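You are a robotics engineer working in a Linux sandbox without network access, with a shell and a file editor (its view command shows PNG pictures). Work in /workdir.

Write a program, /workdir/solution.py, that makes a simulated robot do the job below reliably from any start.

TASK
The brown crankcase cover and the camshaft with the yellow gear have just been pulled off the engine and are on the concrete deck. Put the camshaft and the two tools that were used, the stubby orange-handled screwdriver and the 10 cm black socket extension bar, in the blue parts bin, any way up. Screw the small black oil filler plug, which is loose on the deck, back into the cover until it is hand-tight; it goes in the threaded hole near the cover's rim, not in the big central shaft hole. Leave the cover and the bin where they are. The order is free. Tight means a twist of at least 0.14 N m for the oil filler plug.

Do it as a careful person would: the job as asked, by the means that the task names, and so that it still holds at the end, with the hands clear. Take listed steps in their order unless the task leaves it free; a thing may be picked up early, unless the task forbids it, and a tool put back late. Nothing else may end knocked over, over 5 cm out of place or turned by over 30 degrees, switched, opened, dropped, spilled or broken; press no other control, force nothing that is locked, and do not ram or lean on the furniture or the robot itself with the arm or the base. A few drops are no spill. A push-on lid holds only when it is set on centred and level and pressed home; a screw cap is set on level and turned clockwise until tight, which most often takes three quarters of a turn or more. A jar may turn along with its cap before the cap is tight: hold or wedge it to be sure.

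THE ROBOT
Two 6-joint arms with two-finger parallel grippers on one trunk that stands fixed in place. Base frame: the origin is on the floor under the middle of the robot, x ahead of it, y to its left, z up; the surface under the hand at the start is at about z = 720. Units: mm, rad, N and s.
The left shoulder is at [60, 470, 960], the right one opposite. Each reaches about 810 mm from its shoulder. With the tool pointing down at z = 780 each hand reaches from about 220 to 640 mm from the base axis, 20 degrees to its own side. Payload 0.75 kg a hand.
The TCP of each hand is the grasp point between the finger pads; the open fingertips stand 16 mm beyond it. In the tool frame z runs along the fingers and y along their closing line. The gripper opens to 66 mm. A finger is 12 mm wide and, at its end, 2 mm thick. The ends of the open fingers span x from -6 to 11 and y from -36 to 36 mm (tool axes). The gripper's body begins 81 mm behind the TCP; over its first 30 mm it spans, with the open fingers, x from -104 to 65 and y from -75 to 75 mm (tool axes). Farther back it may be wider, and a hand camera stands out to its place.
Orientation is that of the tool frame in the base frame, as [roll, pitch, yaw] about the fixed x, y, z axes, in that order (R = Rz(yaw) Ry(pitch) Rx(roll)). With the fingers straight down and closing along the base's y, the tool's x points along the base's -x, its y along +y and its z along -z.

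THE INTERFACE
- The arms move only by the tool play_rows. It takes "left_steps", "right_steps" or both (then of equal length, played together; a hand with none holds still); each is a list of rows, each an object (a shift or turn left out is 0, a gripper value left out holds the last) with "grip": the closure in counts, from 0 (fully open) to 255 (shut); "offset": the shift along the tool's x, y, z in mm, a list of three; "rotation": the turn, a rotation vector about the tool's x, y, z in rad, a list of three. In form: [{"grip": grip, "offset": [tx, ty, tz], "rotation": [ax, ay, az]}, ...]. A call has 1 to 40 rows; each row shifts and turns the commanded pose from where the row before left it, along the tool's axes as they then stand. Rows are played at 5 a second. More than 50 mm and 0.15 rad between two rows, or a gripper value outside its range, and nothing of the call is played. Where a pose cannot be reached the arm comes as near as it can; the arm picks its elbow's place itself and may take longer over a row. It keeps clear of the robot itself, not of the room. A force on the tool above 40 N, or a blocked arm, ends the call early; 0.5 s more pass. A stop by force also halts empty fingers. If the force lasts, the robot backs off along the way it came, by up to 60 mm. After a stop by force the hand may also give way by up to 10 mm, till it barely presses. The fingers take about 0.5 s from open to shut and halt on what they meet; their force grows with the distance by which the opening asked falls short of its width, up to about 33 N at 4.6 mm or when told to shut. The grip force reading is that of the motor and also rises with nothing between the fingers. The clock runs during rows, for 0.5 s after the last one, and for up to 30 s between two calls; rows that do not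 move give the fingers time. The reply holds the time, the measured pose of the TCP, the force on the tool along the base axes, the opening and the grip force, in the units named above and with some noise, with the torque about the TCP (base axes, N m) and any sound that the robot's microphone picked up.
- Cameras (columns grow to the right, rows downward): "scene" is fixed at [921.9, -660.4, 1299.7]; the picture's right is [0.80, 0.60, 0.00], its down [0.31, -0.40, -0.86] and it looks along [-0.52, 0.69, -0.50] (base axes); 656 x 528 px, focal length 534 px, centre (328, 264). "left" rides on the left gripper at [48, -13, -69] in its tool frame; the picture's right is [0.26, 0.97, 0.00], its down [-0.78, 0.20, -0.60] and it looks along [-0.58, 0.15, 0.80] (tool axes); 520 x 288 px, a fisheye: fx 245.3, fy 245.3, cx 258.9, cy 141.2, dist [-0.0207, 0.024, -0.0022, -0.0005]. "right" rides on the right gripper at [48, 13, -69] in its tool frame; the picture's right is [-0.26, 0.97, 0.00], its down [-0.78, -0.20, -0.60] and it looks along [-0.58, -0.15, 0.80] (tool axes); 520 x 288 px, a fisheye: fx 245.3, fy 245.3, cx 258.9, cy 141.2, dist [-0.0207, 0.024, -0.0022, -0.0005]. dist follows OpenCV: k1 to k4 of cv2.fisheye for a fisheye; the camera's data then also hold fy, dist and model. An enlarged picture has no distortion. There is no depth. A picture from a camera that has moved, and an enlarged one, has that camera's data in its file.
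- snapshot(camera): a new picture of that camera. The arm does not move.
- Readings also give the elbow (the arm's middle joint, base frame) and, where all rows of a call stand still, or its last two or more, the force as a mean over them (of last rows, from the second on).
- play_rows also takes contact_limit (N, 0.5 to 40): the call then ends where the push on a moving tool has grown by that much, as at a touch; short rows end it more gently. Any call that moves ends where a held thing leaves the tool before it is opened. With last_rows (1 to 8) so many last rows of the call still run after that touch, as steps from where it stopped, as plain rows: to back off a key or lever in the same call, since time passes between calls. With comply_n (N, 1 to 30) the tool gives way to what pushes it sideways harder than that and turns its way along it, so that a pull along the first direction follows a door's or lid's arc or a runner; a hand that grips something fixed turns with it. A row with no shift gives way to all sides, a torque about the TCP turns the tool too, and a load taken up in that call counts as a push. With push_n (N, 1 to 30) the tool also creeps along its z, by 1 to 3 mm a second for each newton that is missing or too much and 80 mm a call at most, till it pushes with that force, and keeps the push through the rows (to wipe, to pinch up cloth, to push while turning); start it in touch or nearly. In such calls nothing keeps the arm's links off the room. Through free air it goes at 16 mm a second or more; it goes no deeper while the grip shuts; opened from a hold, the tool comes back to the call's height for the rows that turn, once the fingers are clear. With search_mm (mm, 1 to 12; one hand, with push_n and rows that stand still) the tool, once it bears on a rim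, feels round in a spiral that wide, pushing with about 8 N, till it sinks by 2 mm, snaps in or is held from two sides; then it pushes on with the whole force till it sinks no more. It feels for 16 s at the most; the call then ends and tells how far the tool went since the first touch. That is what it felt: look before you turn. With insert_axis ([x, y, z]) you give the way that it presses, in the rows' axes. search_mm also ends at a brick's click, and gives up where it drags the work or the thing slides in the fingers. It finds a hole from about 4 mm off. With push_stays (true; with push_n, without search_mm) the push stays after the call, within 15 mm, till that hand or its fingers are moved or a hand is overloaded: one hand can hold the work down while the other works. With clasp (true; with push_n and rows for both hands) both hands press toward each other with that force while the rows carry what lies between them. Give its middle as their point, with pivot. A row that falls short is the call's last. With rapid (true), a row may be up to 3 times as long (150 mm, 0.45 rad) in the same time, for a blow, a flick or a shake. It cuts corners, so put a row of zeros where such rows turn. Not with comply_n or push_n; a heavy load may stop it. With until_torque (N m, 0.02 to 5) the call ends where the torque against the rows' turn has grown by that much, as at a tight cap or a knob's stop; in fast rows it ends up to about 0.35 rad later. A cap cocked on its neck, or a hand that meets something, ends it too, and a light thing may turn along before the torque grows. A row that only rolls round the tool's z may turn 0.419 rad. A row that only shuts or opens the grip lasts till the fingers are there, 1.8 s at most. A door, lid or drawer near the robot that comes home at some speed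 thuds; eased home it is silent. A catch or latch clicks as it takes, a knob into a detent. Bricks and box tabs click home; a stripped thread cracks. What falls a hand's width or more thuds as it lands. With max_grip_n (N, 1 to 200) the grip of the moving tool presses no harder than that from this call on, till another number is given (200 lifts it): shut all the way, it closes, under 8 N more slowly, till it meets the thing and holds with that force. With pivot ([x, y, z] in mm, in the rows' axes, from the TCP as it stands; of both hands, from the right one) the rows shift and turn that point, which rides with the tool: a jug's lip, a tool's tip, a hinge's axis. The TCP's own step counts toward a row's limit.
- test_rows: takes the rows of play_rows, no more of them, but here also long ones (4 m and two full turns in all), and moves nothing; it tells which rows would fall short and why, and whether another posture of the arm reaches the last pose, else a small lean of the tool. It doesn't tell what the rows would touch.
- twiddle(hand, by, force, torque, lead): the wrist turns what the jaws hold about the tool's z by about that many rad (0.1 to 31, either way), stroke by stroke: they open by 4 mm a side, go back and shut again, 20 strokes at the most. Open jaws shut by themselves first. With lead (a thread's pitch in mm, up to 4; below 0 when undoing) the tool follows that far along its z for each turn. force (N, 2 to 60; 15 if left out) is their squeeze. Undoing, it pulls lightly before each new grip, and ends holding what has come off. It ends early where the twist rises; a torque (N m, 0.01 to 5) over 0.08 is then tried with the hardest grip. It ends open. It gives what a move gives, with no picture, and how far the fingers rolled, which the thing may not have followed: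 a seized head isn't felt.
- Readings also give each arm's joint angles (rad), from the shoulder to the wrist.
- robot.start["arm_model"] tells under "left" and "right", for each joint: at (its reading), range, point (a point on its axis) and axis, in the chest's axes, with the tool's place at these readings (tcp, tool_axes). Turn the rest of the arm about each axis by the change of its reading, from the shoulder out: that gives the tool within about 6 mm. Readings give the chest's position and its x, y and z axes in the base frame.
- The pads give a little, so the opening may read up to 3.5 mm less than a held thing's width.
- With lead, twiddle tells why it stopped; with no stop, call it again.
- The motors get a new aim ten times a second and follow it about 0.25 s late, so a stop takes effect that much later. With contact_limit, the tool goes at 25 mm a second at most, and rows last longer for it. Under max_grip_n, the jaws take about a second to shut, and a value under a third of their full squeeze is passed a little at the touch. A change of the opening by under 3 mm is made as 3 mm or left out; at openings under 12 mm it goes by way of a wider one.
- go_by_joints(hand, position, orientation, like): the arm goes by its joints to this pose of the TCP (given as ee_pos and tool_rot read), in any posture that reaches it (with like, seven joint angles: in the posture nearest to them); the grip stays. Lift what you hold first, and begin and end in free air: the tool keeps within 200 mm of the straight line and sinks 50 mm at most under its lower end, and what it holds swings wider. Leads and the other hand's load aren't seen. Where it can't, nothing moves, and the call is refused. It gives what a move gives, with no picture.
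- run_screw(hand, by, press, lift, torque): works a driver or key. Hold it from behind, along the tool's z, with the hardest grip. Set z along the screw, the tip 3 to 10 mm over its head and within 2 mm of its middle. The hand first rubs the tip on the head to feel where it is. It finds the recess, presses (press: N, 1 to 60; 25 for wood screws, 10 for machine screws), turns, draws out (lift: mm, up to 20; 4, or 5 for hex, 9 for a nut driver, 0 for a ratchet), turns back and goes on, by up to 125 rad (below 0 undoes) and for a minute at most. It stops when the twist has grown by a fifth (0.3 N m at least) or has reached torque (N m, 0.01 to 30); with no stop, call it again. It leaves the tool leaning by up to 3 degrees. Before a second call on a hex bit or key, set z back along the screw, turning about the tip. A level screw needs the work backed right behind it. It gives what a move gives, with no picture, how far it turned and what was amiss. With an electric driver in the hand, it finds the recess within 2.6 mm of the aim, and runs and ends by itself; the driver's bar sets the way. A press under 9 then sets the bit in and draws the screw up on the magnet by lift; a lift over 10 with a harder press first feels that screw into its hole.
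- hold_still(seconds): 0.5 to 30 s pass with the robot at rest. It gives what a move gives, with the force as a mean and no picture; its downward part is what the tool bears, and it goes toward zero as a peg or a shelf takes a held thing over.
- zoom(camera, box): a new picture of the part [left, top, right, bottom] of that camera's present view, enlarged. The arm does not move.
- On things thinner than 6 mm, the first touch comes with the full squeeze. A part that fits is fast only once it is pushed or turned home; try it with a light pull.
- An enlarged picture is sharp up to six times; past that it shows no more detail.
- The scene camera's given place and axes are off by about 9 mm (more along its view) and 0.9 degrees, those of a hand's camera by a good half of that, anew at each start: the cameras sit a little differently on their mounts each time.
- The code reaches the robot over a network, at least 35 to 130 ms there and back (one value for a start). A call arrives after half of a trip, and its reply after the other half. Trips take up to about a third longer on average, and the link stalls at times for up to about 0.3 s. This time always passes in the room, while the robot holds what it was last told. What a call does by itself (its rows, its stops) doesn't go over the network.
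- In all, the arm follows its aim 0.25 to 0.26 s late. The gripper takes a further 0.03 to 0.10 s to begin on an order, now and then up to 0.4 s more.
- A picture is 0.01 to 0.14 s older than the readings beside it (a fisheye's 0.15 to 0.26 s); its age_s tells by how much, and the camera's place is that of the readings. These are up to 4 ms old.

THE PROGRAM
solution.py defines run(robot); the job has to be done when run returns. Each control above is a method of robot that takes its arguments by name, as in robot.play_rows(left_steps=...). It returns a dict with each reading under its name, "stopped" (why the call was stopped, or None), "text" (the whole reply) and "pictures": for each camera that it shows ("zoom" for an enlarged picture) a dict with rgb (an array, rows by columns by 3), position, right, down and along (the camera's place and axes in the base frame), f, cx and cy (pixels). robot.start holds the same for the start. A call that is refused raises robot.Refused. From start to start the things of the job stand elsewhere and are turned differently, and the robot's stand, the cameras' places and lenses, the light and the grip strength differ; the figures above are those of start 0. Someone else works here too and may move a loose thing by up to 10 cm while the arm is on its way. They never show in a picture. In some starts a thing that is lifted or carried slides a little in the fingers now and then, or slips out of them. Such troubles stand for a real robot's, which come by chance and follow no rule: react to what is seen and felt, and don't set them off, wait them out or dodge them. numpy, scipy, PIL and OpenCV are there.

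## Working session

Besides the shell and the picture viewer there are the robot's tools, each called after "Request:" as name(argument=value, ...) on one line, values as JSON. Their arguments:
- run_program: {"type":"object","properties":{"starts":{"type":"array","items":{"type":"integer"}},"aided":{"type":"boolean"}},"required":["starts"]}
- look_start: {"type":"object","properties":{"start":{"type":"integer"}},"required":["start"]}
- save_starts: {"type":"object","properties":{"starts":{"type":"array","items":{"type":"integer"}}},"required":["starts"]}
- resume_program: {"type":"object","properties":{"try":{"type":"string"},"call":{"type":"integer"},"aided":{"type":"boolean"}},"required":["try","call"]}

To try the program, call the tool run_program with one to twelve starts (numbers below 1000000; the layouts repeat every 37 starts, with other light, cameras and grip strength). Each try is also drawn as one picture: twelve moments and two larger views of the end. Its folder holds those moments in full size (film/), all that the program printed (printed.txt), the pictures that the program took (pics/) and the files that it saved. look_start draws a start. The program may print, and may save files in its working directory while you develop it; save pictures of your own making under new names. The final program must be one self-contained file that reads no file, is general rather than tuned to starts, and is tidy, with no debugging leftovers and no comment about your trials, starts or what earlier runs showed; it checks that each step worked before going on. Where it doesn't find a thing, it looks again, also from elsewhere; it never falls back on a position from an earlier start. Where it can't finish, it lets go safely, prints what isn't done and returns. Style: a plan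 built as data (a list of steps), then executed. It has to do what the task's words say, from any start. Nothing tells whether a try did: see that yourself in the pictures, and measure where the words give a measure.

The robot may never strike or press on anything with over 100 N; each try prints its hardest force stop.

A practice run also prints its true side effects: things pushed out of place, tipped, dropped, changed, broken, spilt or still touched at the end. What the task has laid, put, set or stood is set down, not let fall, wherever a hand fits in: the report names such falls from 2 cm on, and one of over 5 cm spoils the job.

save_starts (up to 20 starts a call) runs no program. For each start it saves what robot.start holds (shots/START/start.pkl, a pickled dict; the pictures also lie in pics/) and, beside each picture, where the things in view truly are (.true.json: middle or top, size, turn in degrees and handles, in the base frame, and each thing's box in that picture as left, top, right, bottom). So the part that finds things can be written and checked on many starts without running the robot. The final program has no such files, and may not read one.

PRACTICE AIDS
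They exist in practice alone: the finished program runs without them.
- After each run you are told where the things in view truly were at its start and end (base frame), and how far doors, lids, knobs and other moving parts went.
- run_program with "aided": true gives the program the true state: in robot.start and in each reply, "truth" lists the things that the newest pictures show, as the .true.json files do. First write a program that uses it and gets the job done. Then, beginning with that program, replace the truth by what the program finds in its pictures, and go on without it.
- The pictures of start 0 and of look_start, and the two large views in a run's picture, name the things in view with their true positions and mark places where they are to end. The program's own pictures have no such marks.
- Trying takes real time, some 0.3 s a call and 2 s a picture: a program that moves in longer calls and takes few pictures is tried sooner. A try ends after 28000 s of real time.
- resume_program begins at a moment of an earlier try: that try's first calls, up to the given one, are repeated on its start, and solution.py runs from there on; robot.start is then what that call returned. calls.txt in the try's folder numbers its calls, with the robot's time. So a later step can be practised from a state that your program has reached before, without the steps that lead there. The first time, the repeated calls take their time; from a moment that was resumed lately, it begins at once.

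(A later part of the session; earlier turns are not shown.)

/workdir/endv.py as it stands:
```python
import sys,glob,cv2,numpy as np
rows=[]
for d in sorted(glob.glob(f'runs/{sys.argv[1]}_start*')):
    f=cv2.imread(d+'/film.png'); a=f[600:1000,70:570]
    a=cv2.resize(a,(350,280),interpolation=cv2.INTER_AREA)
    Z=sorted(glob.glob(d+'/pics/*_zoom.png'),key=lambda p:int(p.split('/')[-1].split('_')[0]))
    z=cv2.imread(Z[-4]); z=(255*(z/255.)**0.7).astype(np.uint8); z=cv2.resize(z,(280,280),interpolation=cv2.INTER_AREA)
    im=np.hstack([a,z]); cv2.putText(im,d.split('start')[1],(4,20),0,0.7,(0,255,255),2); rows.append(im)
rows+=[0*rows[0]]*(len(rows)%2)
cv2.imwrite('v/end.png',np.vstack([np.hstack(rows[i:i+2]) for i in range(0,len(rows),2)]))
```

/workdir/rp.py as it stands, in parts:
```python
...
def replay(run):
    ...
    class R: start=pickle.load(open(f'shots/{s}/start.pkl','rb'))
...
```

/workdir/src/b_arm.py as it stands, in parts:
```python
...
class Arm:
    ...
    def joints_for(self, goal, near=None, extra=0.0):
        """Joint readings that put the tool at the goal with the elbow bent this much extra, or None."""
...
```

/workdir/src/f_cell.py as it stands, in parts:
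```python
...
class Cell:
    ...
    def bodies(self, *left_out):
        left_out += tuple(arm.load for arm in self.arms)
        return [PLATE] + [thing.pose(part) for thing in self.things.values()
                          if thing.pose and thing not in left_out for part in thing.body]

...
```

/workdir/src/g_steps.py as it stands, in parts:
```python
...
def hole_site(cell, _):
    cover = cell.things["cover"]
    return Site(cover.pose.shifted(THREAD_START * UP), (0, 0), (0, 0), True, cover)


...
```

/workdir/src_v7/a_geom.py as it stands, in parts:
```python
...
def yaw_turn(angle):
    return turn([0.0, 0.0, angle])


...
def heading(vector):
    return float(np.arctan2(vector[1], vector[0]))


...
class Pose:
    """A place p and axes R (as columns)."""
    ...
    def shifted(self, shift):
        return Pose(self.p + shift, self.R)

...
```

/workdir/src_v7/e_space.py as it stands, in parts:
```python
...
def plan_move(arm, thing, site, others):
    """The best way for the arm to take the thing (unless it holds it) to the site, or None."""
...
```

View /workdir/v/end.png

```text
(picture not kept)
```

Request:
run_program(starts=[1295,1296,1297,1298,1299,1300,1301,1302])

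```text
start 1295: the program ran to its end; ended at 766 s after 436 calls; force stops 0; side effects: stubby screwdriver was let fall 2 cm into its place; extension bar was let fall 3 cm into its place; picture: runs/051_start1295/film.png
truly, at the start (base frame, mm): camshaft middle [335.0, 174.0, 793.0], turned 13.0 degrees; stubby screwdriver middle [507.0, 376.0, 734.0], turned -1.0 degrees; parts bin middle [689.0, 204.0, 782.0], turned 7.0 degrees; extension bar middle [362.0, -99.0, 729.0], turned -177.0 degrees; crankcase cover middle [593.0, -159.0, 748.0], turned 15.0 degrees
truly, at the end (base frame, mm): camshaft middle [668.0, 239.0, 797.0], turned 160.0 degrees; stubby screwdriver middle [704.0, 146.0, 737.0], turned 135.0 degrees; parts bin middle [690.0, 203.0, 782.0], turned 7.0 degrees; extension bar middle [708.0, 209.0, 733.0], turned -21.0 degrees; crankcase cover middle [603.0, -154.0, 748.0], turned 16.0 degrees; plaster flake middle [404.0, 559.0, 721.0], turned -40.0 degrees; oil filler plug middle [539.0, -215.0, 782.0], turned -64.0 degrees
Done: survey the deck.
Done: put the extension bar in the bin.
Done: put the screwdriver in the bin.
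Done: put the camshaft in the bin.
Done: set the filler plug in its hole.
The plug stands fast against 0.34 N m.
Done: screw the filler plug tight.
Done: move the hands clear.
The job is done.

start 1296: the program ran to its end; ended at 669 s after 389 calls; force stops 0; side effects: none; picture: runs/051_start1296/film.png
truly, at the start (base frame, mm): camshaft middle [260.0, 213.0, 793.0], turned -158.0 degrees; parts bin top [559.0, 164.0, 724.0], turned 67.0 degrees; stubby screwdriver middle [371.0, 215.0, 734.0], turned 97.0 degrees; parts bin middle [559.0, 164.0, 782.0], turned 67.0 degrees; extension bar middle [260.0, -9.0, 729.0], turned -66.0 degrees; crankcase cover middle [448.0, -145.0, 748.0], turned 178.0 degrees; oil filler plug middle [550.0, -290.0, 738.0], turned 0.0 degrees
truly, at the end (base frame, mm): camshaft middle [528.0, 179.0, 797.0], turned -64.0 degrees; parts bin top [559.0, 164.0, 724.0], turned 67.0 degrees; stubby screwdriver middle [565.0, 152.0, 737.0], turned -134.0 degrees; parts bin middle [559.0, 164.0, 782.0], turned 67.0 degrees; extension bar middle [599.0, 139.0, 731.0], turned -135.0 degrees; crankcase cover middle [446.0, -147.0, 748.0], turned 177.0 degrees; plaster flake middle [354.0, 609.0, 721.0], turned -40.0 degrees
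Done: survey the deck.
Done: put the extension bar in the bin.
Done: put the screwdriver in the bin.
Done: put the camshaft in the bin.
Done: set the filler plug in its hole.
The plug stands fast against 0.38 N m.
Done: screw the filler plug tight.
Done: move the hands clear.
The job is done.

start 1297: the program ran to its end; ended at 573 s after 366 calls; force stops 0; side effects: none; picture: runs/051_start1297/film.png
truly, at the start (base frame, mm): camshaft middle [390.0, 205.0, 793.0], turned 170.0 degrees; parts bin top [573.0, 378.0, 724.0], turned 74.0 degrees; stubby screwdriver middle [348.0, 397.0, 734.0], turned -91.0 degrees; parts bin middle [573.0, 378.0, 782.0], turned 74.0 degrees; extension bar middle [272.0, 77.0, 729.0], turned 110.0 degrees; crankcase cover middle [469.0, -31.0, 748.0], turned 85.0 degrees; oil filler plug middle [550.0, -190.0, 738.0], turned 0.0 degrees
truly, at the end (base frame, mm): camshaft middle [635.0, 370.0, 797.0], turned -173.0 degrees; parts bin top [573.0, 378.0, 724.0], turned 74.0 degrees; stubby screwdriver middle [554.0, 371.0, 737.0], turned -99.0 degrees; parts bin middle [573.0, 378.0, 782.0], turned 74.0 degrees; extension bar middle [602.0, 374.0, 733.0], turned -127.0 degrees; crankcase cover middle [467.0, -34.0, 748.0], turned 82.0 degrees; plaster flake middle [354.0, 709.0, 721.0], turned -40.0 degrees; oil filler plug middle [497.0, -117.0, 782.0], turned -32.0 degrees
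Done: survey the deck.
Done: put the extension bar in the bin.
Done: put the screwdriver in the bin.
Done: put the camshaft in the bin.
Done: set the filler plug in its hole.
The plug stands fast against 0.33 N m.
Done: screw the filler plug tight.
Done: move the hands clear.
The job is done.

start 1298: the program ran to its end; ended at 575 s after 360 calls; force stops 0; side effects: none; picture: runs/051_start1298/film.png
truly, at the start (base frame, mm): camshaft middle [272.0, 108.0, 793.0], turned -83.0 degrees; parts bin top [613.0, 286.0, 724.0], turned -133.0 degrees; stubby screwdriver middle [316.0, 530.0, 734.0], turned 74.0 degrees; parts bin middle [613.0, 286.0, 782.0], turned -133.0 degrees; extension bar middle [379.0, 101.0, 729.0], turned -79.0 degrees; crankcase cover middle [594.0, -28.0, 748.0], turned 12.0 degrees; oil filler plug middle [550.0, -240.0, 738.0], turned 0.0 degrees
truly, at the end (base frame, mm): camshaft middle [650.0, 264.0, 797.0], turned 76.0 degrees; parts bin top [613.0, 286.0, 724.0], turned -133.0 degrees; stubby screwdriver middle [609.0, 289.0, 737.0], turned -97.0 degrees; parts bin middle [613.0, 286.0, 782.0], turned -133.0 degrees; extension bar middle [585.0, 317.0, 731.0], turned 64.0 degrees; crankcase cover middle [590.0, -32.0, 748.0], turned 12.0 degrees; plaster flake middle [354.0, 659.0, 721.0], turned -40.0 degrees
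Done: survey the deck.
Done: put the extension bar in the bin.
Done: put the screwdriver in the bin.
Done: put the camshaft in the bin.
Done: set the filler plug in its hole.
The plug stands fast against 0.58 N m.
Done: screw the filler plug tight.
Done: move the hands clear.
The job is done.

start 1299: the program ran to its end; ended at 599 s after 354 calls; force stops 0; side effects: none; picture: runs/051_start1299/film.png
truly, at the start (base frame, mm): camshaft middle [304.0, 242.0, 793.0], turned -176.0 degrees; parts bin top [601.0, 301.0, 724.0], turned -12.0 degrees; stubby screwdriver middle [369.0, 342.0, 734.0], turned 33.0 degrees; parts bin middle [601.0, 301.0, 782.0], turned -12.0 degrees; extension bar middle [318.0, 140.0, 729.0], turned 3.0 degrees; crankcase cover middle [398.0, -99.0, 748.0], turned -94.0 degrees; oil filler plug middle [600.0, -240.0, 738.0], turned 0.0 degrees
truly, at the end (base frame, mm): camshaft middle [609.0, 338.0, 797.0], turned -165.0 degrees; stubby screwdriver middle [614.0, 297.0, 737.0], turned -4.0 degrees; parts bin middle [601.0, 301.0, 782.0], turned -12.0 degrees; extension bar middle [593.0, 270.0, 733.0], turned -34.0 degrees; crankcase cover middle [392.0, -105.0, 748.0], turned -94.0 degrees; plaster flake middle [404.0, 659.0, 721.0], turned -40.0 degrees
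Done: survey the deck.
Done: put the extension bar in the bin.
Done: put the screwdriver in the bin.
Done: put the camshaft in the bin.
Done: set the filler plug in its hole.
The plug stands fast against 0.58 N m.
Done: screw the filler plug tight.
Done: move the hands clear.
The job is done.

start 1300: the program ran to its end; ended at 648 s after 383 calls; force stops 1, the hardest at 40 N; side effects: none; picture: runs/051_start1300/film.png
truly, at the start (base frame, mm): camshaft middle [356.0, 242.0, 793.0], turned -122.0 degrees; stubby screwdriver middle [332.0, 375.0, 734.0], turned -64.0 degrees; parts bin middle [578.0, 301.0, 782.0], turned -136.0 degrees; extension bar middle [358.0, 35.0, 729.0], turned 83.0 degrees; crankcase cover middle [566.0, 9.0, 748.0], turned -2.0 degrees
truly, at the end (base frame, mm): camshaft middle [610.0, 274.0, 797.0], turned 30.0 degrees; parts bin top [578.0, 301.0, 724.0], turned -136.0 degrees; stubby screwdriver middle [575.0, 306.0, 737.0], turned -104.0 degrees; parts bin middle [578.0, 301.0, 782.0], turned -136.0 degrees; extension bar middle [538.0, 337.0, 731.0], turned -123.0 degrees; crankcase cover middle [561.0, 6.0, 748.0], turned -2.0 degrees; plaster flake middle [404.0, 659.0, 721.0], turned -40.0 degrees
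Done: survey the deck.
Done: put the extension bar in the bin.
Done: put the screwdriver in the bin.
Done: put the camshaft in the bin.
Trouble (set the filler plug in its hole): the right arm was stopped: stopped in row 7 (right hand): the force on the tool passed its limit at 40 N (the readings are from after the stop); the commanded pose is now the measured one.
Done: set the filler plug in its hole.
The plug stands fast against 0.40 N m.
Done: screw the filler plug tight.
Done: move the hands clear.
The job is done.

start 1301: the program ran to its end; ended at 722 s after 398 calls; force stops 0; side effects: none; picture: runs/051_start1301/film.png
truly, at the start (base frame, mm): camshaft middle [363.0, 396.0, 793.0], turned 123.0 degrees; parts bin top [625.0, 372.0, 724.0], turned 26.0 degrees; stubby screwdriver middle [245.0, 407.0, 734.0], turned -50.0 degrees; parts bin middle [625.0, 372.0, 782.0], turned 26.0 degrees; extension bar middle [272.0, 147.0, 729.0], turned -17.0 degrees; crankcase cover middle [542.0, -5.0, 748.0], turned 117.0 degrees; oil filler plug middle [550.0, -190.0, 738.0], turned 0.0 degrees
truly, at the end (base frame, mm): camshaft middle [590.0, 416.0, 755.0], turned 4.0 degrees; parts bin top [625.0, 372.0, 724.0], turned 26.0 degrees; stubby screwdriver middle [649.0, 338.0, 737.0], turned -144.0 degrees; parts bin middle [625.0, 372.0, 782.0], turned 26.0 degrees; extension bar middle [640.0, 366.0, 733.0], turned 176.0 degrees; crankcase cover middle [545.0, -4.0, 748.0], turned 117.0 degrees; plaster flake middle [354.0, 709.0, 721.0], turned -40.0 degrees
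Done: survey the deck.
Done: put the extension bar in the bin.
Done: put the screwdriver in the bin.
Done: put the camshaft in the bin.
Done: set the filler plug in its hole.
The plug stands fast against 0.56 N m.
Done: screw the filler plug tight.
Done: move the hands clear.
The job is done.

start 1302: the program ran to its end; ended at 706 s after 420 calls; force stops 2, the hardest at 40 N; side effects: none; picture: runs/051_start1302/film.png
truly, at the start (base frame, mm): camshaft middle [299.0, 254.0, 793.0], turned -129.0 degrees; parts bin top [561.0, 239.0, 724.0], turned -88.0 degrees; stubby screwdriver middle [446.0, 442.0, 734.0], turned -100.0 degrees; parts bin middle [561.0, 239.0, 782.0], turned -88.0 degrees; extension bar middle [301.0, 131.0, 729.0], turned 29.0 degrees; crankcase cover middle [537.0, -5.0, 748.0], turned -5.0 degrees; oil filler plug middle [600.0, -240.0, 738.0], turned 0.0 degrees
truly, at the end (base frame, mm): camshaft middle [609.0, 244.0, 797.0], turned 127.0 degrees; parts bin top [561.0, 239.0, 724.0], turned -88.0 degrees; stubby screwdriver middle [550.0, 240.0, 741.0], turned 69.0 degrees; parts bin middle [561.0, 239.0, 782.0], turned -88.0 degrees; extension bar middle [525.0, 240.0, 733.0], turned -114.0 degrees; crankcase cover middle [526.0, -13.0, 748.0], turned -3.0 degrees; plaster flake middle [404.0, 659.0, 721.0], turned -40.0 degrees
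Done: survey the deck.
Done: put the extension bar in the bin.
Done: put the screwdriver in the bin.
Done: put the camshaft in the bin.
Trouble (set the filler plug in its hole): the right arm was stopped: stopped in row 8 (right hand): the force on the tool passed its limit at 40 N (the readings are from after the stop); the commanded pose is now the measured one.
Trouble (set the filler plug in its hole): the right arm was stopped: stopped in row 7 (right hand): the force on the tool passed its limit at 40 N (the readings are from after the stop); the commanded pose is now the measured one.
Done: set the filler plug in its hole.
The plug stands fast against 0.41 N m.
Done: screw the filler plug tight.
Done: move the hands clear.
The job is done.
```

```bash
cd /workdir; cmp solution.py final_v3.py && cmp solution.py runs/051_start1301/solution.py && echo same; python3 endv.py 051
```

```text
same
```

View /workdir/v/end.png

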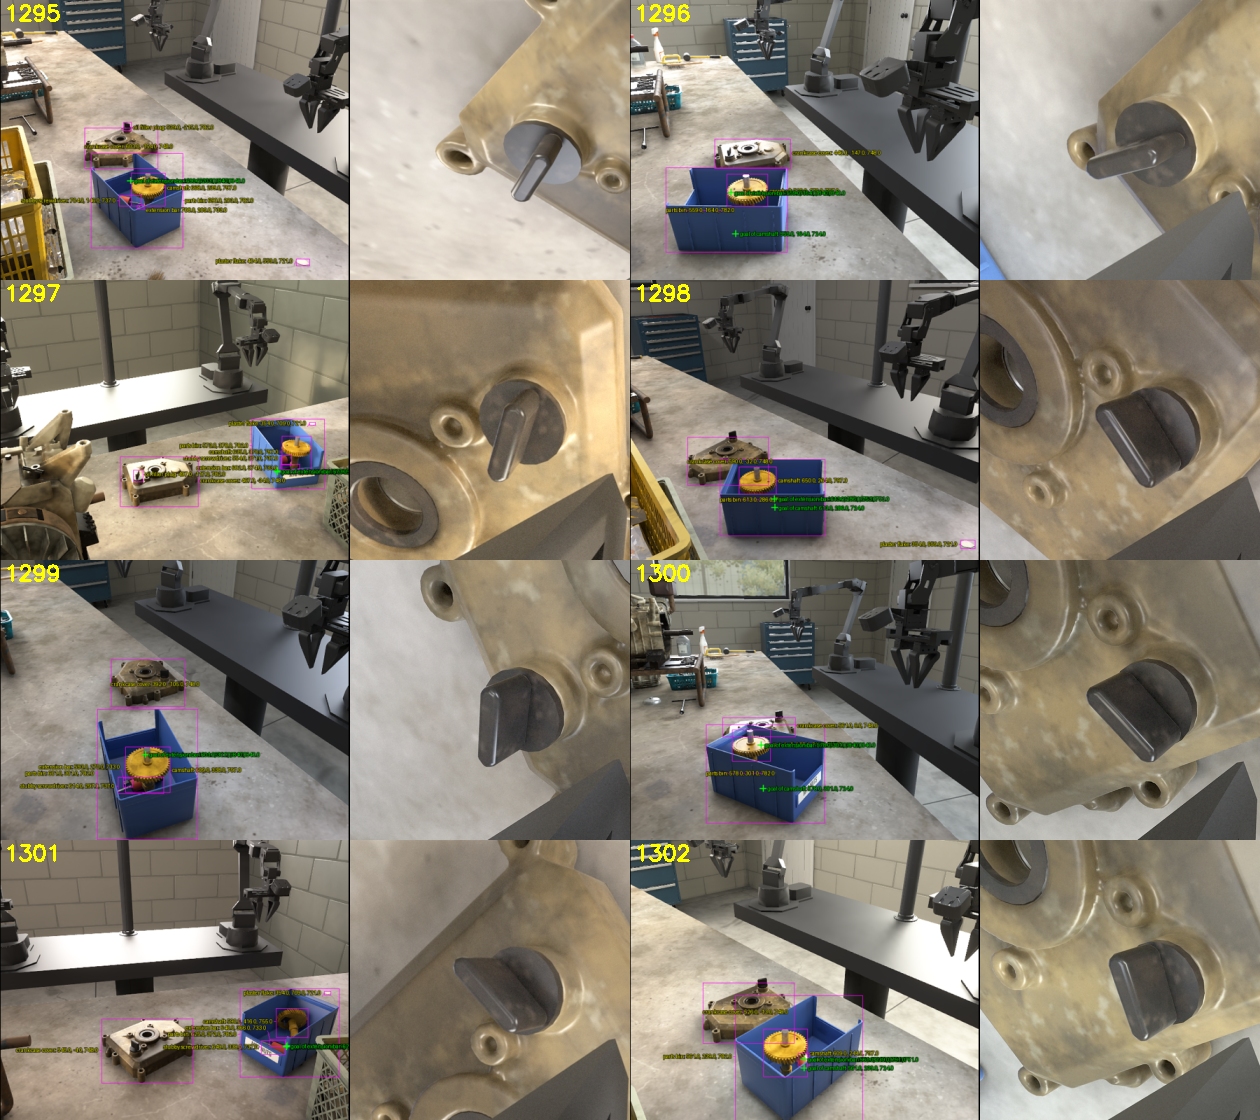

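View /workdir/runs/051_start1301/film.png

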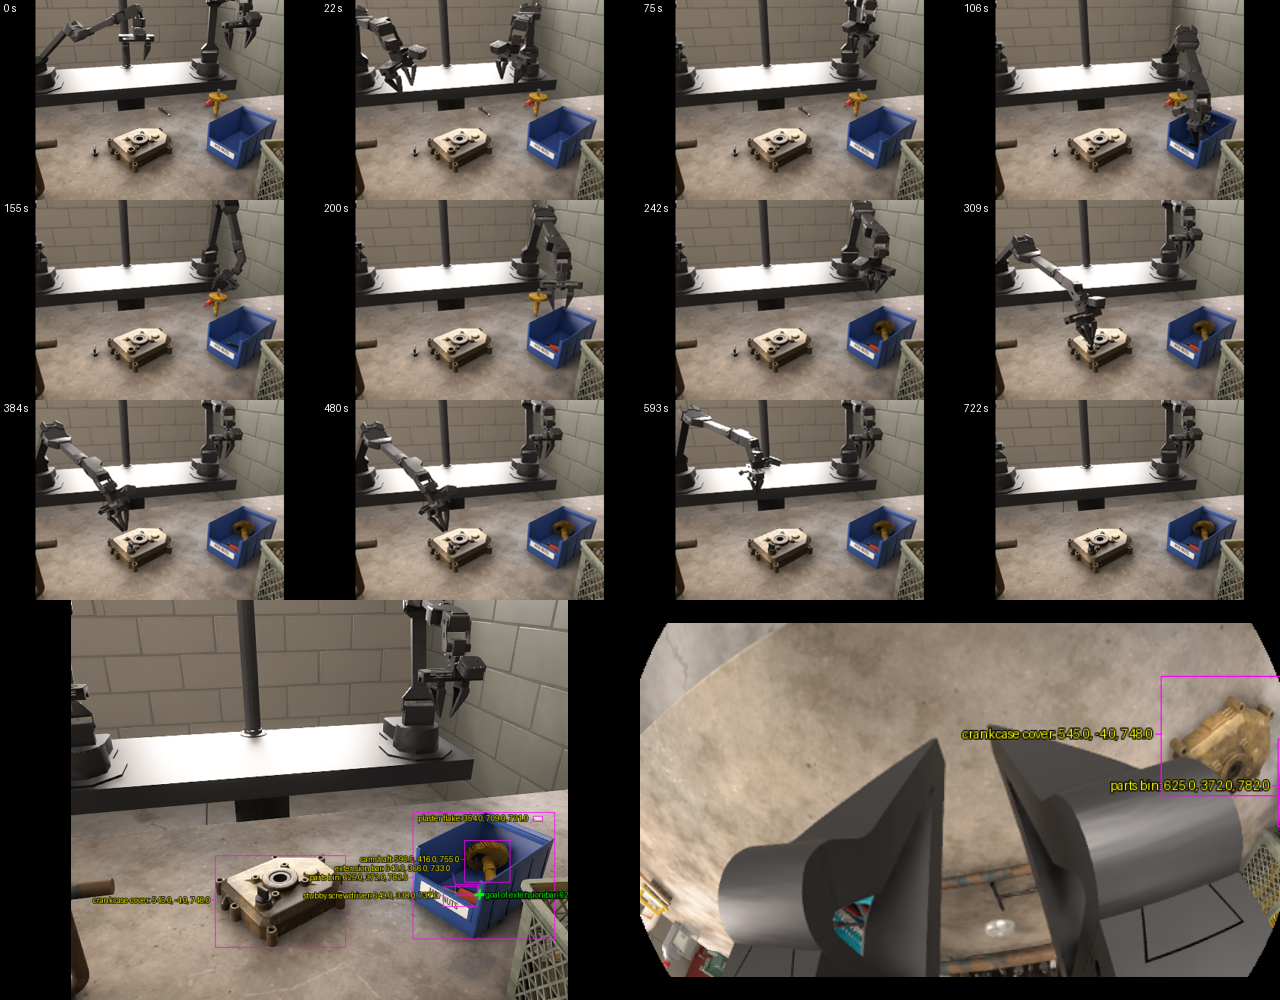

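Request:
run_program(starts=[1303,1305,1309,1312,1313,1315,1317,1318])

```text
start 1303: the program ran to its end; ended at 673 s after 409 calls; force stops 0; side effects: none; picture: runs/052_start1303/film.png
truly, at the start (base frame, mm): camshaft middle [314.0, 187.0, 793.0], turned 81.0 degrees; stubby screwdriver middle [493.0, 424.0, 734.0], turned 92.0 degrees; parts bin middle [691.0, 178.0, 782.0], turned 74.0 degrees; extension bar middle [375.0, 69.0, 729.0], turned -89.0 degrees; crankcase cover middle [391.0, -129.0, 748.0], turned 20.0 degrees; oil filler plug middle [600.0, -290.0, 738.0], turned 0.0 degrees
truly, at the end (base frame, mm): camshaft middle [645.0, 179.0, 797.0], turned 47.0 degrees; parts bin top [691.0, 178.0, 724.0], turned 74.0 degrees; stubby screwdriver middle [650.0, 241.0, 737.0], turned 162.0 degrees; parts bin middle [691.0, 178.0, 782.0], turned 74.0 degrees; extension bar middle [701.0, 185.0, 729.0], turned 29.0 degrees; crankcase cover middle [390.0, -128.0, 748.0], turned 18.0 degrees; oil filler plug middle [329.0, -192.0, 782.0], turned -156.0 degrees; plaster flake middle [404.0, 609.0, 721.0], turned -40.0 degrees
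Done: survey the deck.
Done: put the extension bar in the bin.
Done: put the screwdriver in the bin.
Done: put the camshaft in the bin.
Done: set the filler plug in its hole.
The plug stands fast against 0.35 N m.
Done: screw the filler plug tight.
Done: move the hands clear.
The job is done.

start 1305: the program ran to its end; ended at 777 s after 422 calls; force stops 0; side effects: none; picture: runs/052_start1305/film.png
truly, at the start (base frame, mm): camshaft middle [459.0, 119.0, 793.0], turned -55.0 degrees; parts bin top [717.0, 313.0, 724.0], turned -120.0 degrees; stubby screwdriver middle [419.0, 266.0, 734.0], turned -151.0 degrees; parts bin middle [717.0, 313.0, 782.0], turned -120.0 degrees; extension bar middle [345.0, 135.0, 729.0], turned -85.0 degrees; crankcase cover middle [498.0, -60.0, 748.0], turned -179.0 degrees
truly, at the end (base frame, mm): camshaft middle [655.0, 343.0, 797.0], turned -93.0 degrees; parts bin top [717.0, 313.0, 724.0], turned -120.0 degrees; stubby screwdriver middle [746.0, 299.0, 737.0], turned -117.0 degrees; parts bin middle [717.0, 313.0, 782.0], turned -120.0 degrees; extension bar middle [668.0, 343.0, 731.0], turned -111.0 degrees; crankcase cover middle [499.0, -52.0, 748.0], turned -180.0 degrees; plaster flake middle [454.0, 609.0, 721.0], turned -40.0 degrees
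Done: survey the deck.
Done: put the extension bar in the bin.
Done: put the screwdriver in the bin.
Done: put the camshaft in the bin.
Done: set the filler plug in its hole.
The plug stands fast against 0.34 N m.
Done: screw the filler plug tight.
Done: move the hands clear.
The job is done.

start 1309: the program ran to its end; ended at 850 s after 493 calls; force stops 0; side effects: none; picture: runs/052_start1309/film.png
truly, at the start (base frame, mm): camshaft middle [351.0, 253.0, 793.0], turned -14.0 degrees; parts bin top [646.0, 289.0, 724.0], turned 159.0 degrees; stubby screwdriver middle [370.0, 441.0, 734.0], turned 55.0 degrees; parts bin middle [646.0, 289.0, 782.0], turned 159.0 degrees; extension bar middle [340.0, 40.0, 729.0], turned -109.0 degrees; crankcase cover middle [567.0, -49.0, 748.0], turned 161.0 degrees; oil filler plug middle [650.0, -240.0, 738.0], turned 0.0 degrees
truly, at the end (base frame, mm): camshaft middle [622.0, 259.0, 797.0], turned -47.0 degrees; parts bin top [646.0, 289.0, 724.0], turned 159.0 degrees; stubby screwdriver middle [640.0, 309.0, 737.0], turned 142.0 degrees; parts bin middle [646.0, 289.0, 782.0], turned 159.0 degrees; extension bar middle [663.0, 318.0, 733.0], turned 108.0 degrees; crankcase cover middle [560.0, -49.0, 748.0], turned 160.0 degrees; plaster flake middle [454.0, 659.0, 721.0], turned -40.0 degrees
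Done: survey the deck.
Done: put the extension bar in the bin.
Done: put the screwdriver in the bin.
Done: put the camshaft in the bin.
Trouble (set the filler plug in its hole): the plug did not go into its hole.
Done: set the filler plug in its hole.
The plug stands fast against 0.37 N m.
Done: screw the filler plug tight.
Done: move the hands clear.
The job is done.

start 1312: the program ran to its end; ended at 704 s after 382 calls; force stops 0; side effects: stubby screwdriver was let fall 3 cm into its place; extension bar was let fall 4 cm into its place; picture: runs/052_start1312/film.png
truly, at the start (base frame, mm): camshaft middle [375.0, 28.0, 793.0], turned 18.0 degrees; parts bin top [660.0, -133.0, 724.0], turned 12.0 degrees; stubby screwdriver middle [474.0, 150.0, 734.0], turned 27.0 degrees; parts bin middle [660.0, -133.0, 782.0], turned 12.0 degrees; extension bar middle [283.0, -76.0, 729.0], turned -47.0 degrees; crankcase cover middle [339.0, -337.0, 748.0], turned -8.0 degrees; oil filler plug middle [255.0, -523.0, 738.0], turned -45.0 degrees
truly, at the end (base frame, mm): camshaft middle [644.0, -121.0, 797.0], turned -2.0 degrees; parts bin top [661.0, -133.0, 724.0], turned 12.0 degrees; stubby screwdriver middle [670.0, -213.0, 737.0], turned -176.0 degrees; parts bin middle [661.0, -133.0, 782.0], turned 12.0 degrees; extension bar middle [675.0, -153.0, 733.0], turned -29.0 degrees; crankcase cover middle [337.0, -338.0, 748.0], turned -8.0 degrees; oil filler plug middle [254.0, -367.0, 782.0], turned -47.0 degrees; cover bolt middle [248.0, -829.0, 916.0], turned 40.0 degrees
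Done: survey the deck.
Done: put the extension bar in the bin.
Done: put the screwdriver in the bin.
Done: put the camshaft in the bin.
Done: set the filler plug in its hole.
The plug stands fast against 0.38 N m.
Done: screw the filler plug tight.
Done: move the hands clear.
The job is done.

start 1313: the program ran to its end; ended at 738 s after 412 calls; force stops 0; side effects: stubby screwdriver was let fall 3 cm into its place; picture: runs/052_start1313/film.png
truly, at the start (base frame, mm): camshaft middle [409.0, 323.0, 793.0], turned -56.0 degrees; stubby screwdriver middle [524.0, 408.0, 734.0], turned -57.0 degrees; parts bin middle [723.0, 347.0, 782.0], turned -14.0 degrees; extension bar middle [370.0, 90.0, 729.0], turned 12.0 degrees; crankcase cover middle [589.0, 46.0, 748.0], turned -7.0 degrees
truly, at the end (base frame, mm): camshaft middle [723.0, 317.0, 797.0], turned 11.0 degrees; stubby screwdriver middle [704.0, 350.0, 737.0], turned -132.0 degrees; parts bin middle [724.0, 347.0, 782.0], turned -13.0 degrees; extension bar middle [723.0, 284.0, 733.0], turned -38.0 degrees; crankcase cover middle [587.0, 41.0, 748.0], turned -8.0 degrees; plaster flake middle [454.0, 709.0, 721.0], turned -40.0 degrees
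Done: survey the deck.
Done: put the extension bar in the bin.
Done: put the screwdriver in the bin.
Done: put the camshaft in the bin.
Done: set the filler plug in its hole.
The plug stands fast against 0.56 N m.
Done: screw the filler plug tight.
Done: move the hands clear.
The job is done.

start 1315: the program ran to its end; ended at 2258 s after 1129 calls; force stops 4, the hardest at 40 N; side effects: none; picture: runs/052_start1315/film.png
truly, at the start (base frame, mm): camshaft middle [382.0, 289.0, 793.0], turned 53.0 degrees; parts bin top [566.0, 241.0, 724.0], turned -172.0 degrees; stubby screwdriver middle [235.0, 337.0, 734.0], turned 72.0 degrees; parts bin middle [566.0, 241.0, 782.0], turned -172.0 degrees; extension bar middle [240.0, 187.0, 729.0], turned -148.0 degrees; crankcase cover middle [548.0, -70.0, 748.0], turned -160.0 degrees
truly, at the end (base frame, mm): camshaft middle [561.0, 213.0, 797.0], turned -153.0 degrees; parts bin top [566.0, 241.0, 724.0], turned -172.0 degrees; stubby screwdriver middle [574.0, 269.0, 737.0], turned 25.0 degrees; parts bin middle [566.0, 241.0, 782.0], turned -172.0 degrees; extension bar middle [559.0, 288.0, 733.0], turned -28.0 degrees; crankcase cover middle [547.0, -64.0, 748.0], turned -156.0 degrees; plaster flake middle [354.0, 659.0, 721.0], turned -40.0 degrees
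Done: survey the deck.
Done: put the extension bar in the bin.
Done: put the screwdriver in the bin.
Done: put the camshaft in the bin.
Trouble (set the filler plug in its hole): the right arm was stopped: stopped in row 6 (right hand): the force on the tool passed its limit at 40 N (the readings are from after the stop); the commanded pose is now the measured one.
Trouble (set the filler plug in its hole): the plug did not go into its hole.
Trouble (set the filler plug in its hole): the right arm was stopped: stopped in row 7 (right hand): the force on the tool passed its limit at 40 N (the readings are from after the stop); the commanded pose is now the measured one.
Trouble (set the filler plug in its hole): the left arm was stopped: stopped in row 9 (left hand): the force on the tool passed its limit at 40 N (the readings are from after the stop); the commanded pose is now the measured one.
Trouble (set the filler plug in its hole): no way was found to take the plug to its place.
Trouble (screw the filler plug tight): no way was found to take the plug to its place.
Trouble (screw the filler plug tight): no way was found to take the plug to its place.
Trouble (screw the filler plug tight): no way was found to take the plug to its place.
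Trouble (screw the filler plug tight): no way was found to take the plug to its place.
Trouble (screw the filler plug tight): no way was found to take the plug to its place.
Done: move the hands clear.
NOT done: set the filler plug in its hole; screw the filler plug tight.

start 1317: the program ran to its end; ended at 764 s after 413 calls; force stops 0; side effects: extension bar was let fall 3 cm into its place; picture: runs/052_start1317/film.png
truly, at the start (base frame, mm): camshaft middle [345.0, 307.0, 793.0], turned 104.0 degrees; parts bin top [702.0, 275.0, 724.0], turned 106.0 degrees; stubby screwdriver middle [309.0, 507.0, 734.0], turned 90.0 degrees; parts bin middle [702.0, 275.0, 782.0], turned 106.0 degrees; extension bar middle [465.0, 256.0, 729.0], turned -153.0 degrees; crankcase cover middle [464.0, -24.0, 748.0], turned 163.0 degrees; oil filler plug middle [600.0, -190.0, 738.0], turned 0.0 degrees
truly, at the end (base frame, mm): camshaft middle [659.0, 244.0, 797.0], turned 137.0 degrees; parts bin top [702.0, 275.0, 724.0], turned 106.0 degrees; stubby screwdriver middle [674.0, 274.0, 737.0], turned -178.0 degrees; parts bin middle [702.0, 275.0, 782.0], turned 106.0 degrees; extension bar middle [668.0, 302.0, 731.0], turned 11.0 degrees; crankcase cover middle [473.0, -16.0, 748.0], turned 163.0 degrees; plaster flake middle [404.0, 709.0, 721.0], turned -40.0 degrees
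Done: survey the deck.
Done: put the extension bar in the bin.
Done: put the screwdriver in the bin.
Done: put the camshaft in the bin.
Done: set the filler plug in its hole.
The plug stands fast against 0.36 N m.
Done: screw the filler plug tight.
Done: move the hands clear.
The job is done.

start 1318: the program ran to its end; ended at 745 s after 428 calls; force stops 0; side effects: extension bar was let fall 3 cm into its place; picture: runs/052_start1318/film.png
truly, at the start (base frame, mm): camshaft middle [326.0, 145.0, 793.0], turned 62.0 degrees; stubby screwdriver middle [307.0, 287.0, 734.0], turned 103.0 degrees; parts bin middle [669.0, 177.0, 782.0], turned 95.0 degrees; extension bar middle [303.0, 17.0, 729.0], turned -56.0 degrees; crankcase cover middle [578.0, -119.0, 748.0], turned 141.0 degrees
truly, at the end (base frame, mm): camshaft middle [629.0, 174.0, 797.0], turned 131.0 degrees; parts bin top [669.0, 177.0, 724.0], turned 95.0 degrees; stubby screwdriver middle [687.0, 178.0, 738.0], turned 156.0 degrees; parts bin middle [669.0, 177.0, 782.0], turned 95.0 degrees; extension bar middle [654.0, 205.0, 731.0], turned -6.0 degrees; crankcase cover middle [581.0, -117.0, 748.0], turned 139.0 degrees; plaster flake middle [404.0, 559.0, 721.0], turned -40.0 degrees
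Done: survey the deck.
Done: put the extension bar in the bin.
Done: put the screwdriver in the bin.
Done: put the camshaft in the bin.
Done: set the filler plug in its hole.
The plug stands fast against 0.48 N m.
Done: screw the filler plug tight.
Done: move the hands clear.
The job is done.
```

```bash
cd /workdir; grep -n -i "stop" runs/052_start1315/calls.txt | cut -c1-160 | head; sed -n 1,3p runs/052_start1315/calls.txt; cat rp.py t48.py
```

```text
1 1.1 s go_by_joints
2 2.7 s go_by_joints
3 3.9 s hold_still
# replay helper: rebuild calibration + views from a run's pics (no debug build needed)
exec(open('t12.py').read())
import json
def trace(*a): print('   ',*a)
def replay(run):
    s=int(run.split('start')[1])%37
    class R: start=pickle.load(open(f'shots/{s}/start.pkl','rb'))
    c=Cell(R)
    files=sorted(glob.glob(f'runs/{run}/pics/*_zoom.json'),key=lambda p:int(p.split('/')[-1].split('_')[0]))
    calls=[int(l.split()[0]) for l in open(f'runs/{run}/calls.txt') if l.split()[3]=='zoom']
    F=dict(zip(calls,files))
    def view(n,hand,opening=66):
        d=json.load(open(F[n])); d['rgb']=cv2.imread(F[n][:-4]+'png')[...,::-1].copy(); a=c.arms[HANDS.index(hand)]
        v=View(d,hand); tool=v.read_pose@a.mount.inverse()
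        out=heading(tool.p-a.chain.shoulder); roll=wrap(heading(tool.R[:,1])-np.pi/2-out)
        v.q,m=a.chain.inverse(tool,np.array([-a.side*out,0.4,1.3,0,1.2,a.side*roll])); assert m<1,(n,m)
        v.pose=true_camera(a.chain,a.errors,v); t=a.tool_at(v.q)
        hidden=draw_parts(v,map(t,fingers(opening))); pixels=np.dstack(np.indices(hidden.shape)[::-1])
        for z in PLATE_HEIGHTS: hidden|=(v.pose.p[2]>z)&(v.on_plane(pixels,z)[...,0]<PLATE_FRONT)
        v.clear=1-cv2.dilate(hidden,np.ones((5,5))); return v
    cache=f'runs/{run}/replay.pkl'
    V=[view(n,HANDS[k%2]) for k,n in enumerate(calls[:18])]
    E=calibrate({a.hand:a.chain for a in c.arms},V)
    for a in c.arms: a.errors=E[a.hand]
    try:
        for n,p in pickle.load(open(cache,'rb')).items(): c.things[n].pose=p and Pose(*p); c.things[n].lost=p is None
    except FileNotFoundError:
        def no(*a,**k): return []
        c.views_of=no
        for t in c.things.values(): c.recognise(t,V)
        pickle.dump({n:t.pose and (t.pose.p,t.pose.R) for n,t in c.things.items()},open(cache,'wb'))
    feet=np.vstack([t.pose(t.corners) for t in c.things.values() if t.pose]); c.deck=ConvexHull(feet[feet[:,2]<DECK+10,:2]).equations+(0,0,25)
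    return c,V,view,calls
exec(open('rp.py').read())
def trace(*a): pass
run=sys.argv[1]; c,V,view,calls=replay(run); hand=sys.argv[3]; plug,cover=c.things['plug'],c.things['cover']; print('cover',cover.pose.p,np.degrees(heading(cover.pose.R[:,0])).round())
C=[n for n in calls if n>=int(sys.argv[2])]; G=[]
for n in C:
    if G and len(G[-1])<3 and n-G[-1][-1]<=4: G[-1].append(n)
    else: G.append([n])
for g in G:
    if len(g)<3: continue
    try: vs=[view(n,hand,22) for n in g]
    except AssertionError: print(g,'other hand'); continue
    if vs[0].f>500:
        p,s=fit_plug(vs,plug,cover)
        if s>0.65:
            print(g[0],'plug %.2f'%s,p.p-[0,0,720+THREAD_END],'yaw %.0f'%(np.degrees(heading(p.R[:,0]))%180),'tilt %.0f'%np.degrees(np.arccos(min(1,p.R[2,2])))); cover.pose=Pose([*p.p[:2],cover.pose.p[2]],cover.pose.R)
    else:
        p,s=fit_outline(vs,cover.layers,cover.pose,ON_DECK,8); s=outline_share(vs,cover.proof,p)
        if s>0.6: print(g[0],'   cover %.2f'%s,p.p,'yaw %.1f'%np.degrees(heading(p.R[:,0]))); cover.pose=p
```

View /workdir/runs/052_start1315/film.png

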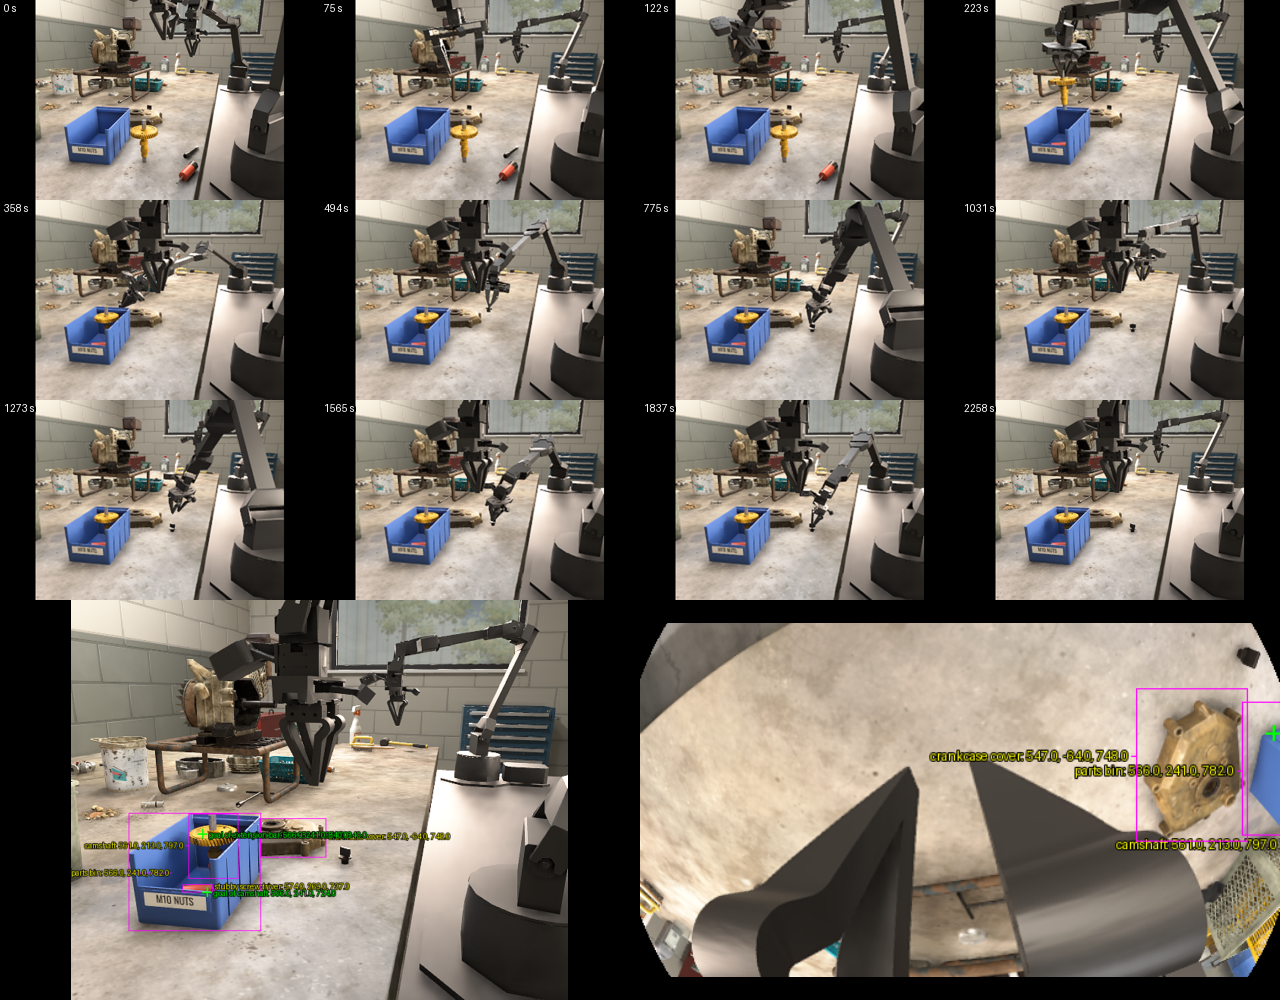

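```bash
cd /workdir && export OMP_NUM_THREADS=1 OPENBLAS_NUM_THREADS=1; cat > t57.py <<'E'
exec(open('rp.py').read())
def trace(*a): pass
c,V,view,calls=replay('052_start1315'); plug,cover=c.things['plug'],c.things['cover']
print('plug',plug.pose.p,np.degrees(heading(plug.pose.R[:,0])).round(),'hole',cover.pose.p)
for k in('bar','screwdriver','camshaft'): c.things[k].pose=None
first=plug.pose; L=lambda P:round(np.degrees(np.arccos(min(1,-P.R[2,2]))))
cover.pose=cover.pose.shifted([-5,9,0])
for lb in (0.6,0.68,0.76,0.84):
    for a in c.arms: a.least_bend=lb
    o=f'{lb}:'
    for name,pose in (('first',first),*((f'deck{y}',Pose([390,-30,720],yaw_turn(np.radians(y)))) for y in (0,45,90,135))):
        plug.pose=pose; o+=f' | {name}'
        for a in c.arms:
            m=plan_move(a,plug,hole_site(c,plug),c.bodies(plug))
            o+=f' {a.hand[0]}'+(f'(l{L(m.place)} q{a.joints_for(m.place)[2]:.2f} c{m.cost:.0f})' if m else '-')
    print(o,flush=True)
E
time python3 t57.py; grep -h -A0 "STOPPED.*enter_hole" runs/03[3-9]*/log.txt runs/04*/log.txt | wc -l; grep -B4 "STOPPED.*enter_hole" runs/04*/log.txt | grep -E "stage|STOPPED|FORCE" | sed 's/runs.//; s/.log.txt//' | cut -c1-135 | head -30
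```

```text
plug [ 548.3 -250.3  719.5] 2.0 hole [607.6 -16.4 721.1]
0.6: | first l- r(l43 q0.83 c8) | deck0 l(l41 q0.74 c9) r(l42 q0.82 c8) | deck45 l- r(l43 q0.83 c8) | deck90 l(l41 q0.75 c9) r- | deck135 l(l41 q0.75 c9) r(l38 q0.67 c25)
0.68: | first l- r(l43 q0.83 c8) | deck0 l(l43 q0.78 c9) r(l42 q0.82 c8) | deck45 l- r(l43 q0.83 c8) | deck90 l(l43 q0.78 c9) r- | deck135 l(l42 q0.78 c9) r-
0.76: | first l- r(l43 q0.84 c8) | deck0 l(l45 q0.84 c10) r(l43 q0.84 c8) | deck45 l- r(l43 q0.84 c8) | deck90 l(l45 q0.84 c10) r- | deck135 l(l45 q0.84 c10) r-
0.84: | first l- r(l45 q0.91 c8) | deck0 l(l47 q0.89 c16) r(l45 q0.91 c10) | deck45 l- r- | deck90 l(l47 q0.91 c12) r- | deck135 l(l47 q0.91 c12) r-
19
041_start146-[159 290s]   stage -1 [ 1.1  0.1 -2.1] [3.4, 2.6, 5.6]
041_start146-[160 291s]   stage -4 [-0.8 -0.6 -2. ] [22.4, 14.4, -6.2]
041_start146:[161 293s] STOPPED stopped in row 7 (right hand): the force on the tool passed its limit at 40 N  insert_plug>enter_hole>f
047_start1178-[196 346s] FORCE right 32 [20.2, 23.5, -8.1] q2 0.91 insert_plug>enter_hole>settle
047_start1178-[199 350s]   stage -1 [ 0.5 -2.6 -0.1] [-12.0, -15.2, 6.0]
047_start1178-[200 352s]   stage -4 [-0.2 -0.6 -2.3] [-5.9, -10.5, 6.3]
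047_start1178:[201 354s] STOPPED stopped in row 7 (right hand): the force on the tool passed its limit at 40 N  insert_plug>enter_hole>
048_start1241-[152 289s] FORCE right 30 [-25.2, -15.3, 5.4] q2 0.87 insert_plug>enter_hole>follow
048_start1241-[155 293s]   stage -1 [-2.9  1.6 -0.9] [-3.7, -3.7, 7.4]
048_start1241-[156 295s]   stage -4 [ 0.3  0.4 -3.8] [-22.8, -12.7, 6.9]
048_start1241:[157 296s] STOPPED stopped in row 5 (right hand): the force on the tool passed its limit at 40 N  insert_plug>enter_hole>
049_start1252-[186 311s] FORCE right 30 [19.4, 22.3, -7.5] q2 0.88 insert_plug>enter_hole>settle
049_start1252-[187 313s]   stage -1 [ 0.8 -1.9 -0.8] [-14.5, -14.8, 5.3]
049_start1252-[188 315s]   stage -4 [ 0.5 -0.3 -3.6] [-12.7, -19.7, 5.2]
049_start1252:[189 316s] STOPPED stopped in row 6 (right hand): the force on the tool passed its limit at 40 N  insert_plug>enter_hole>
real	1m18.724s
user	1m20.821s
sys	0m0.524s
```

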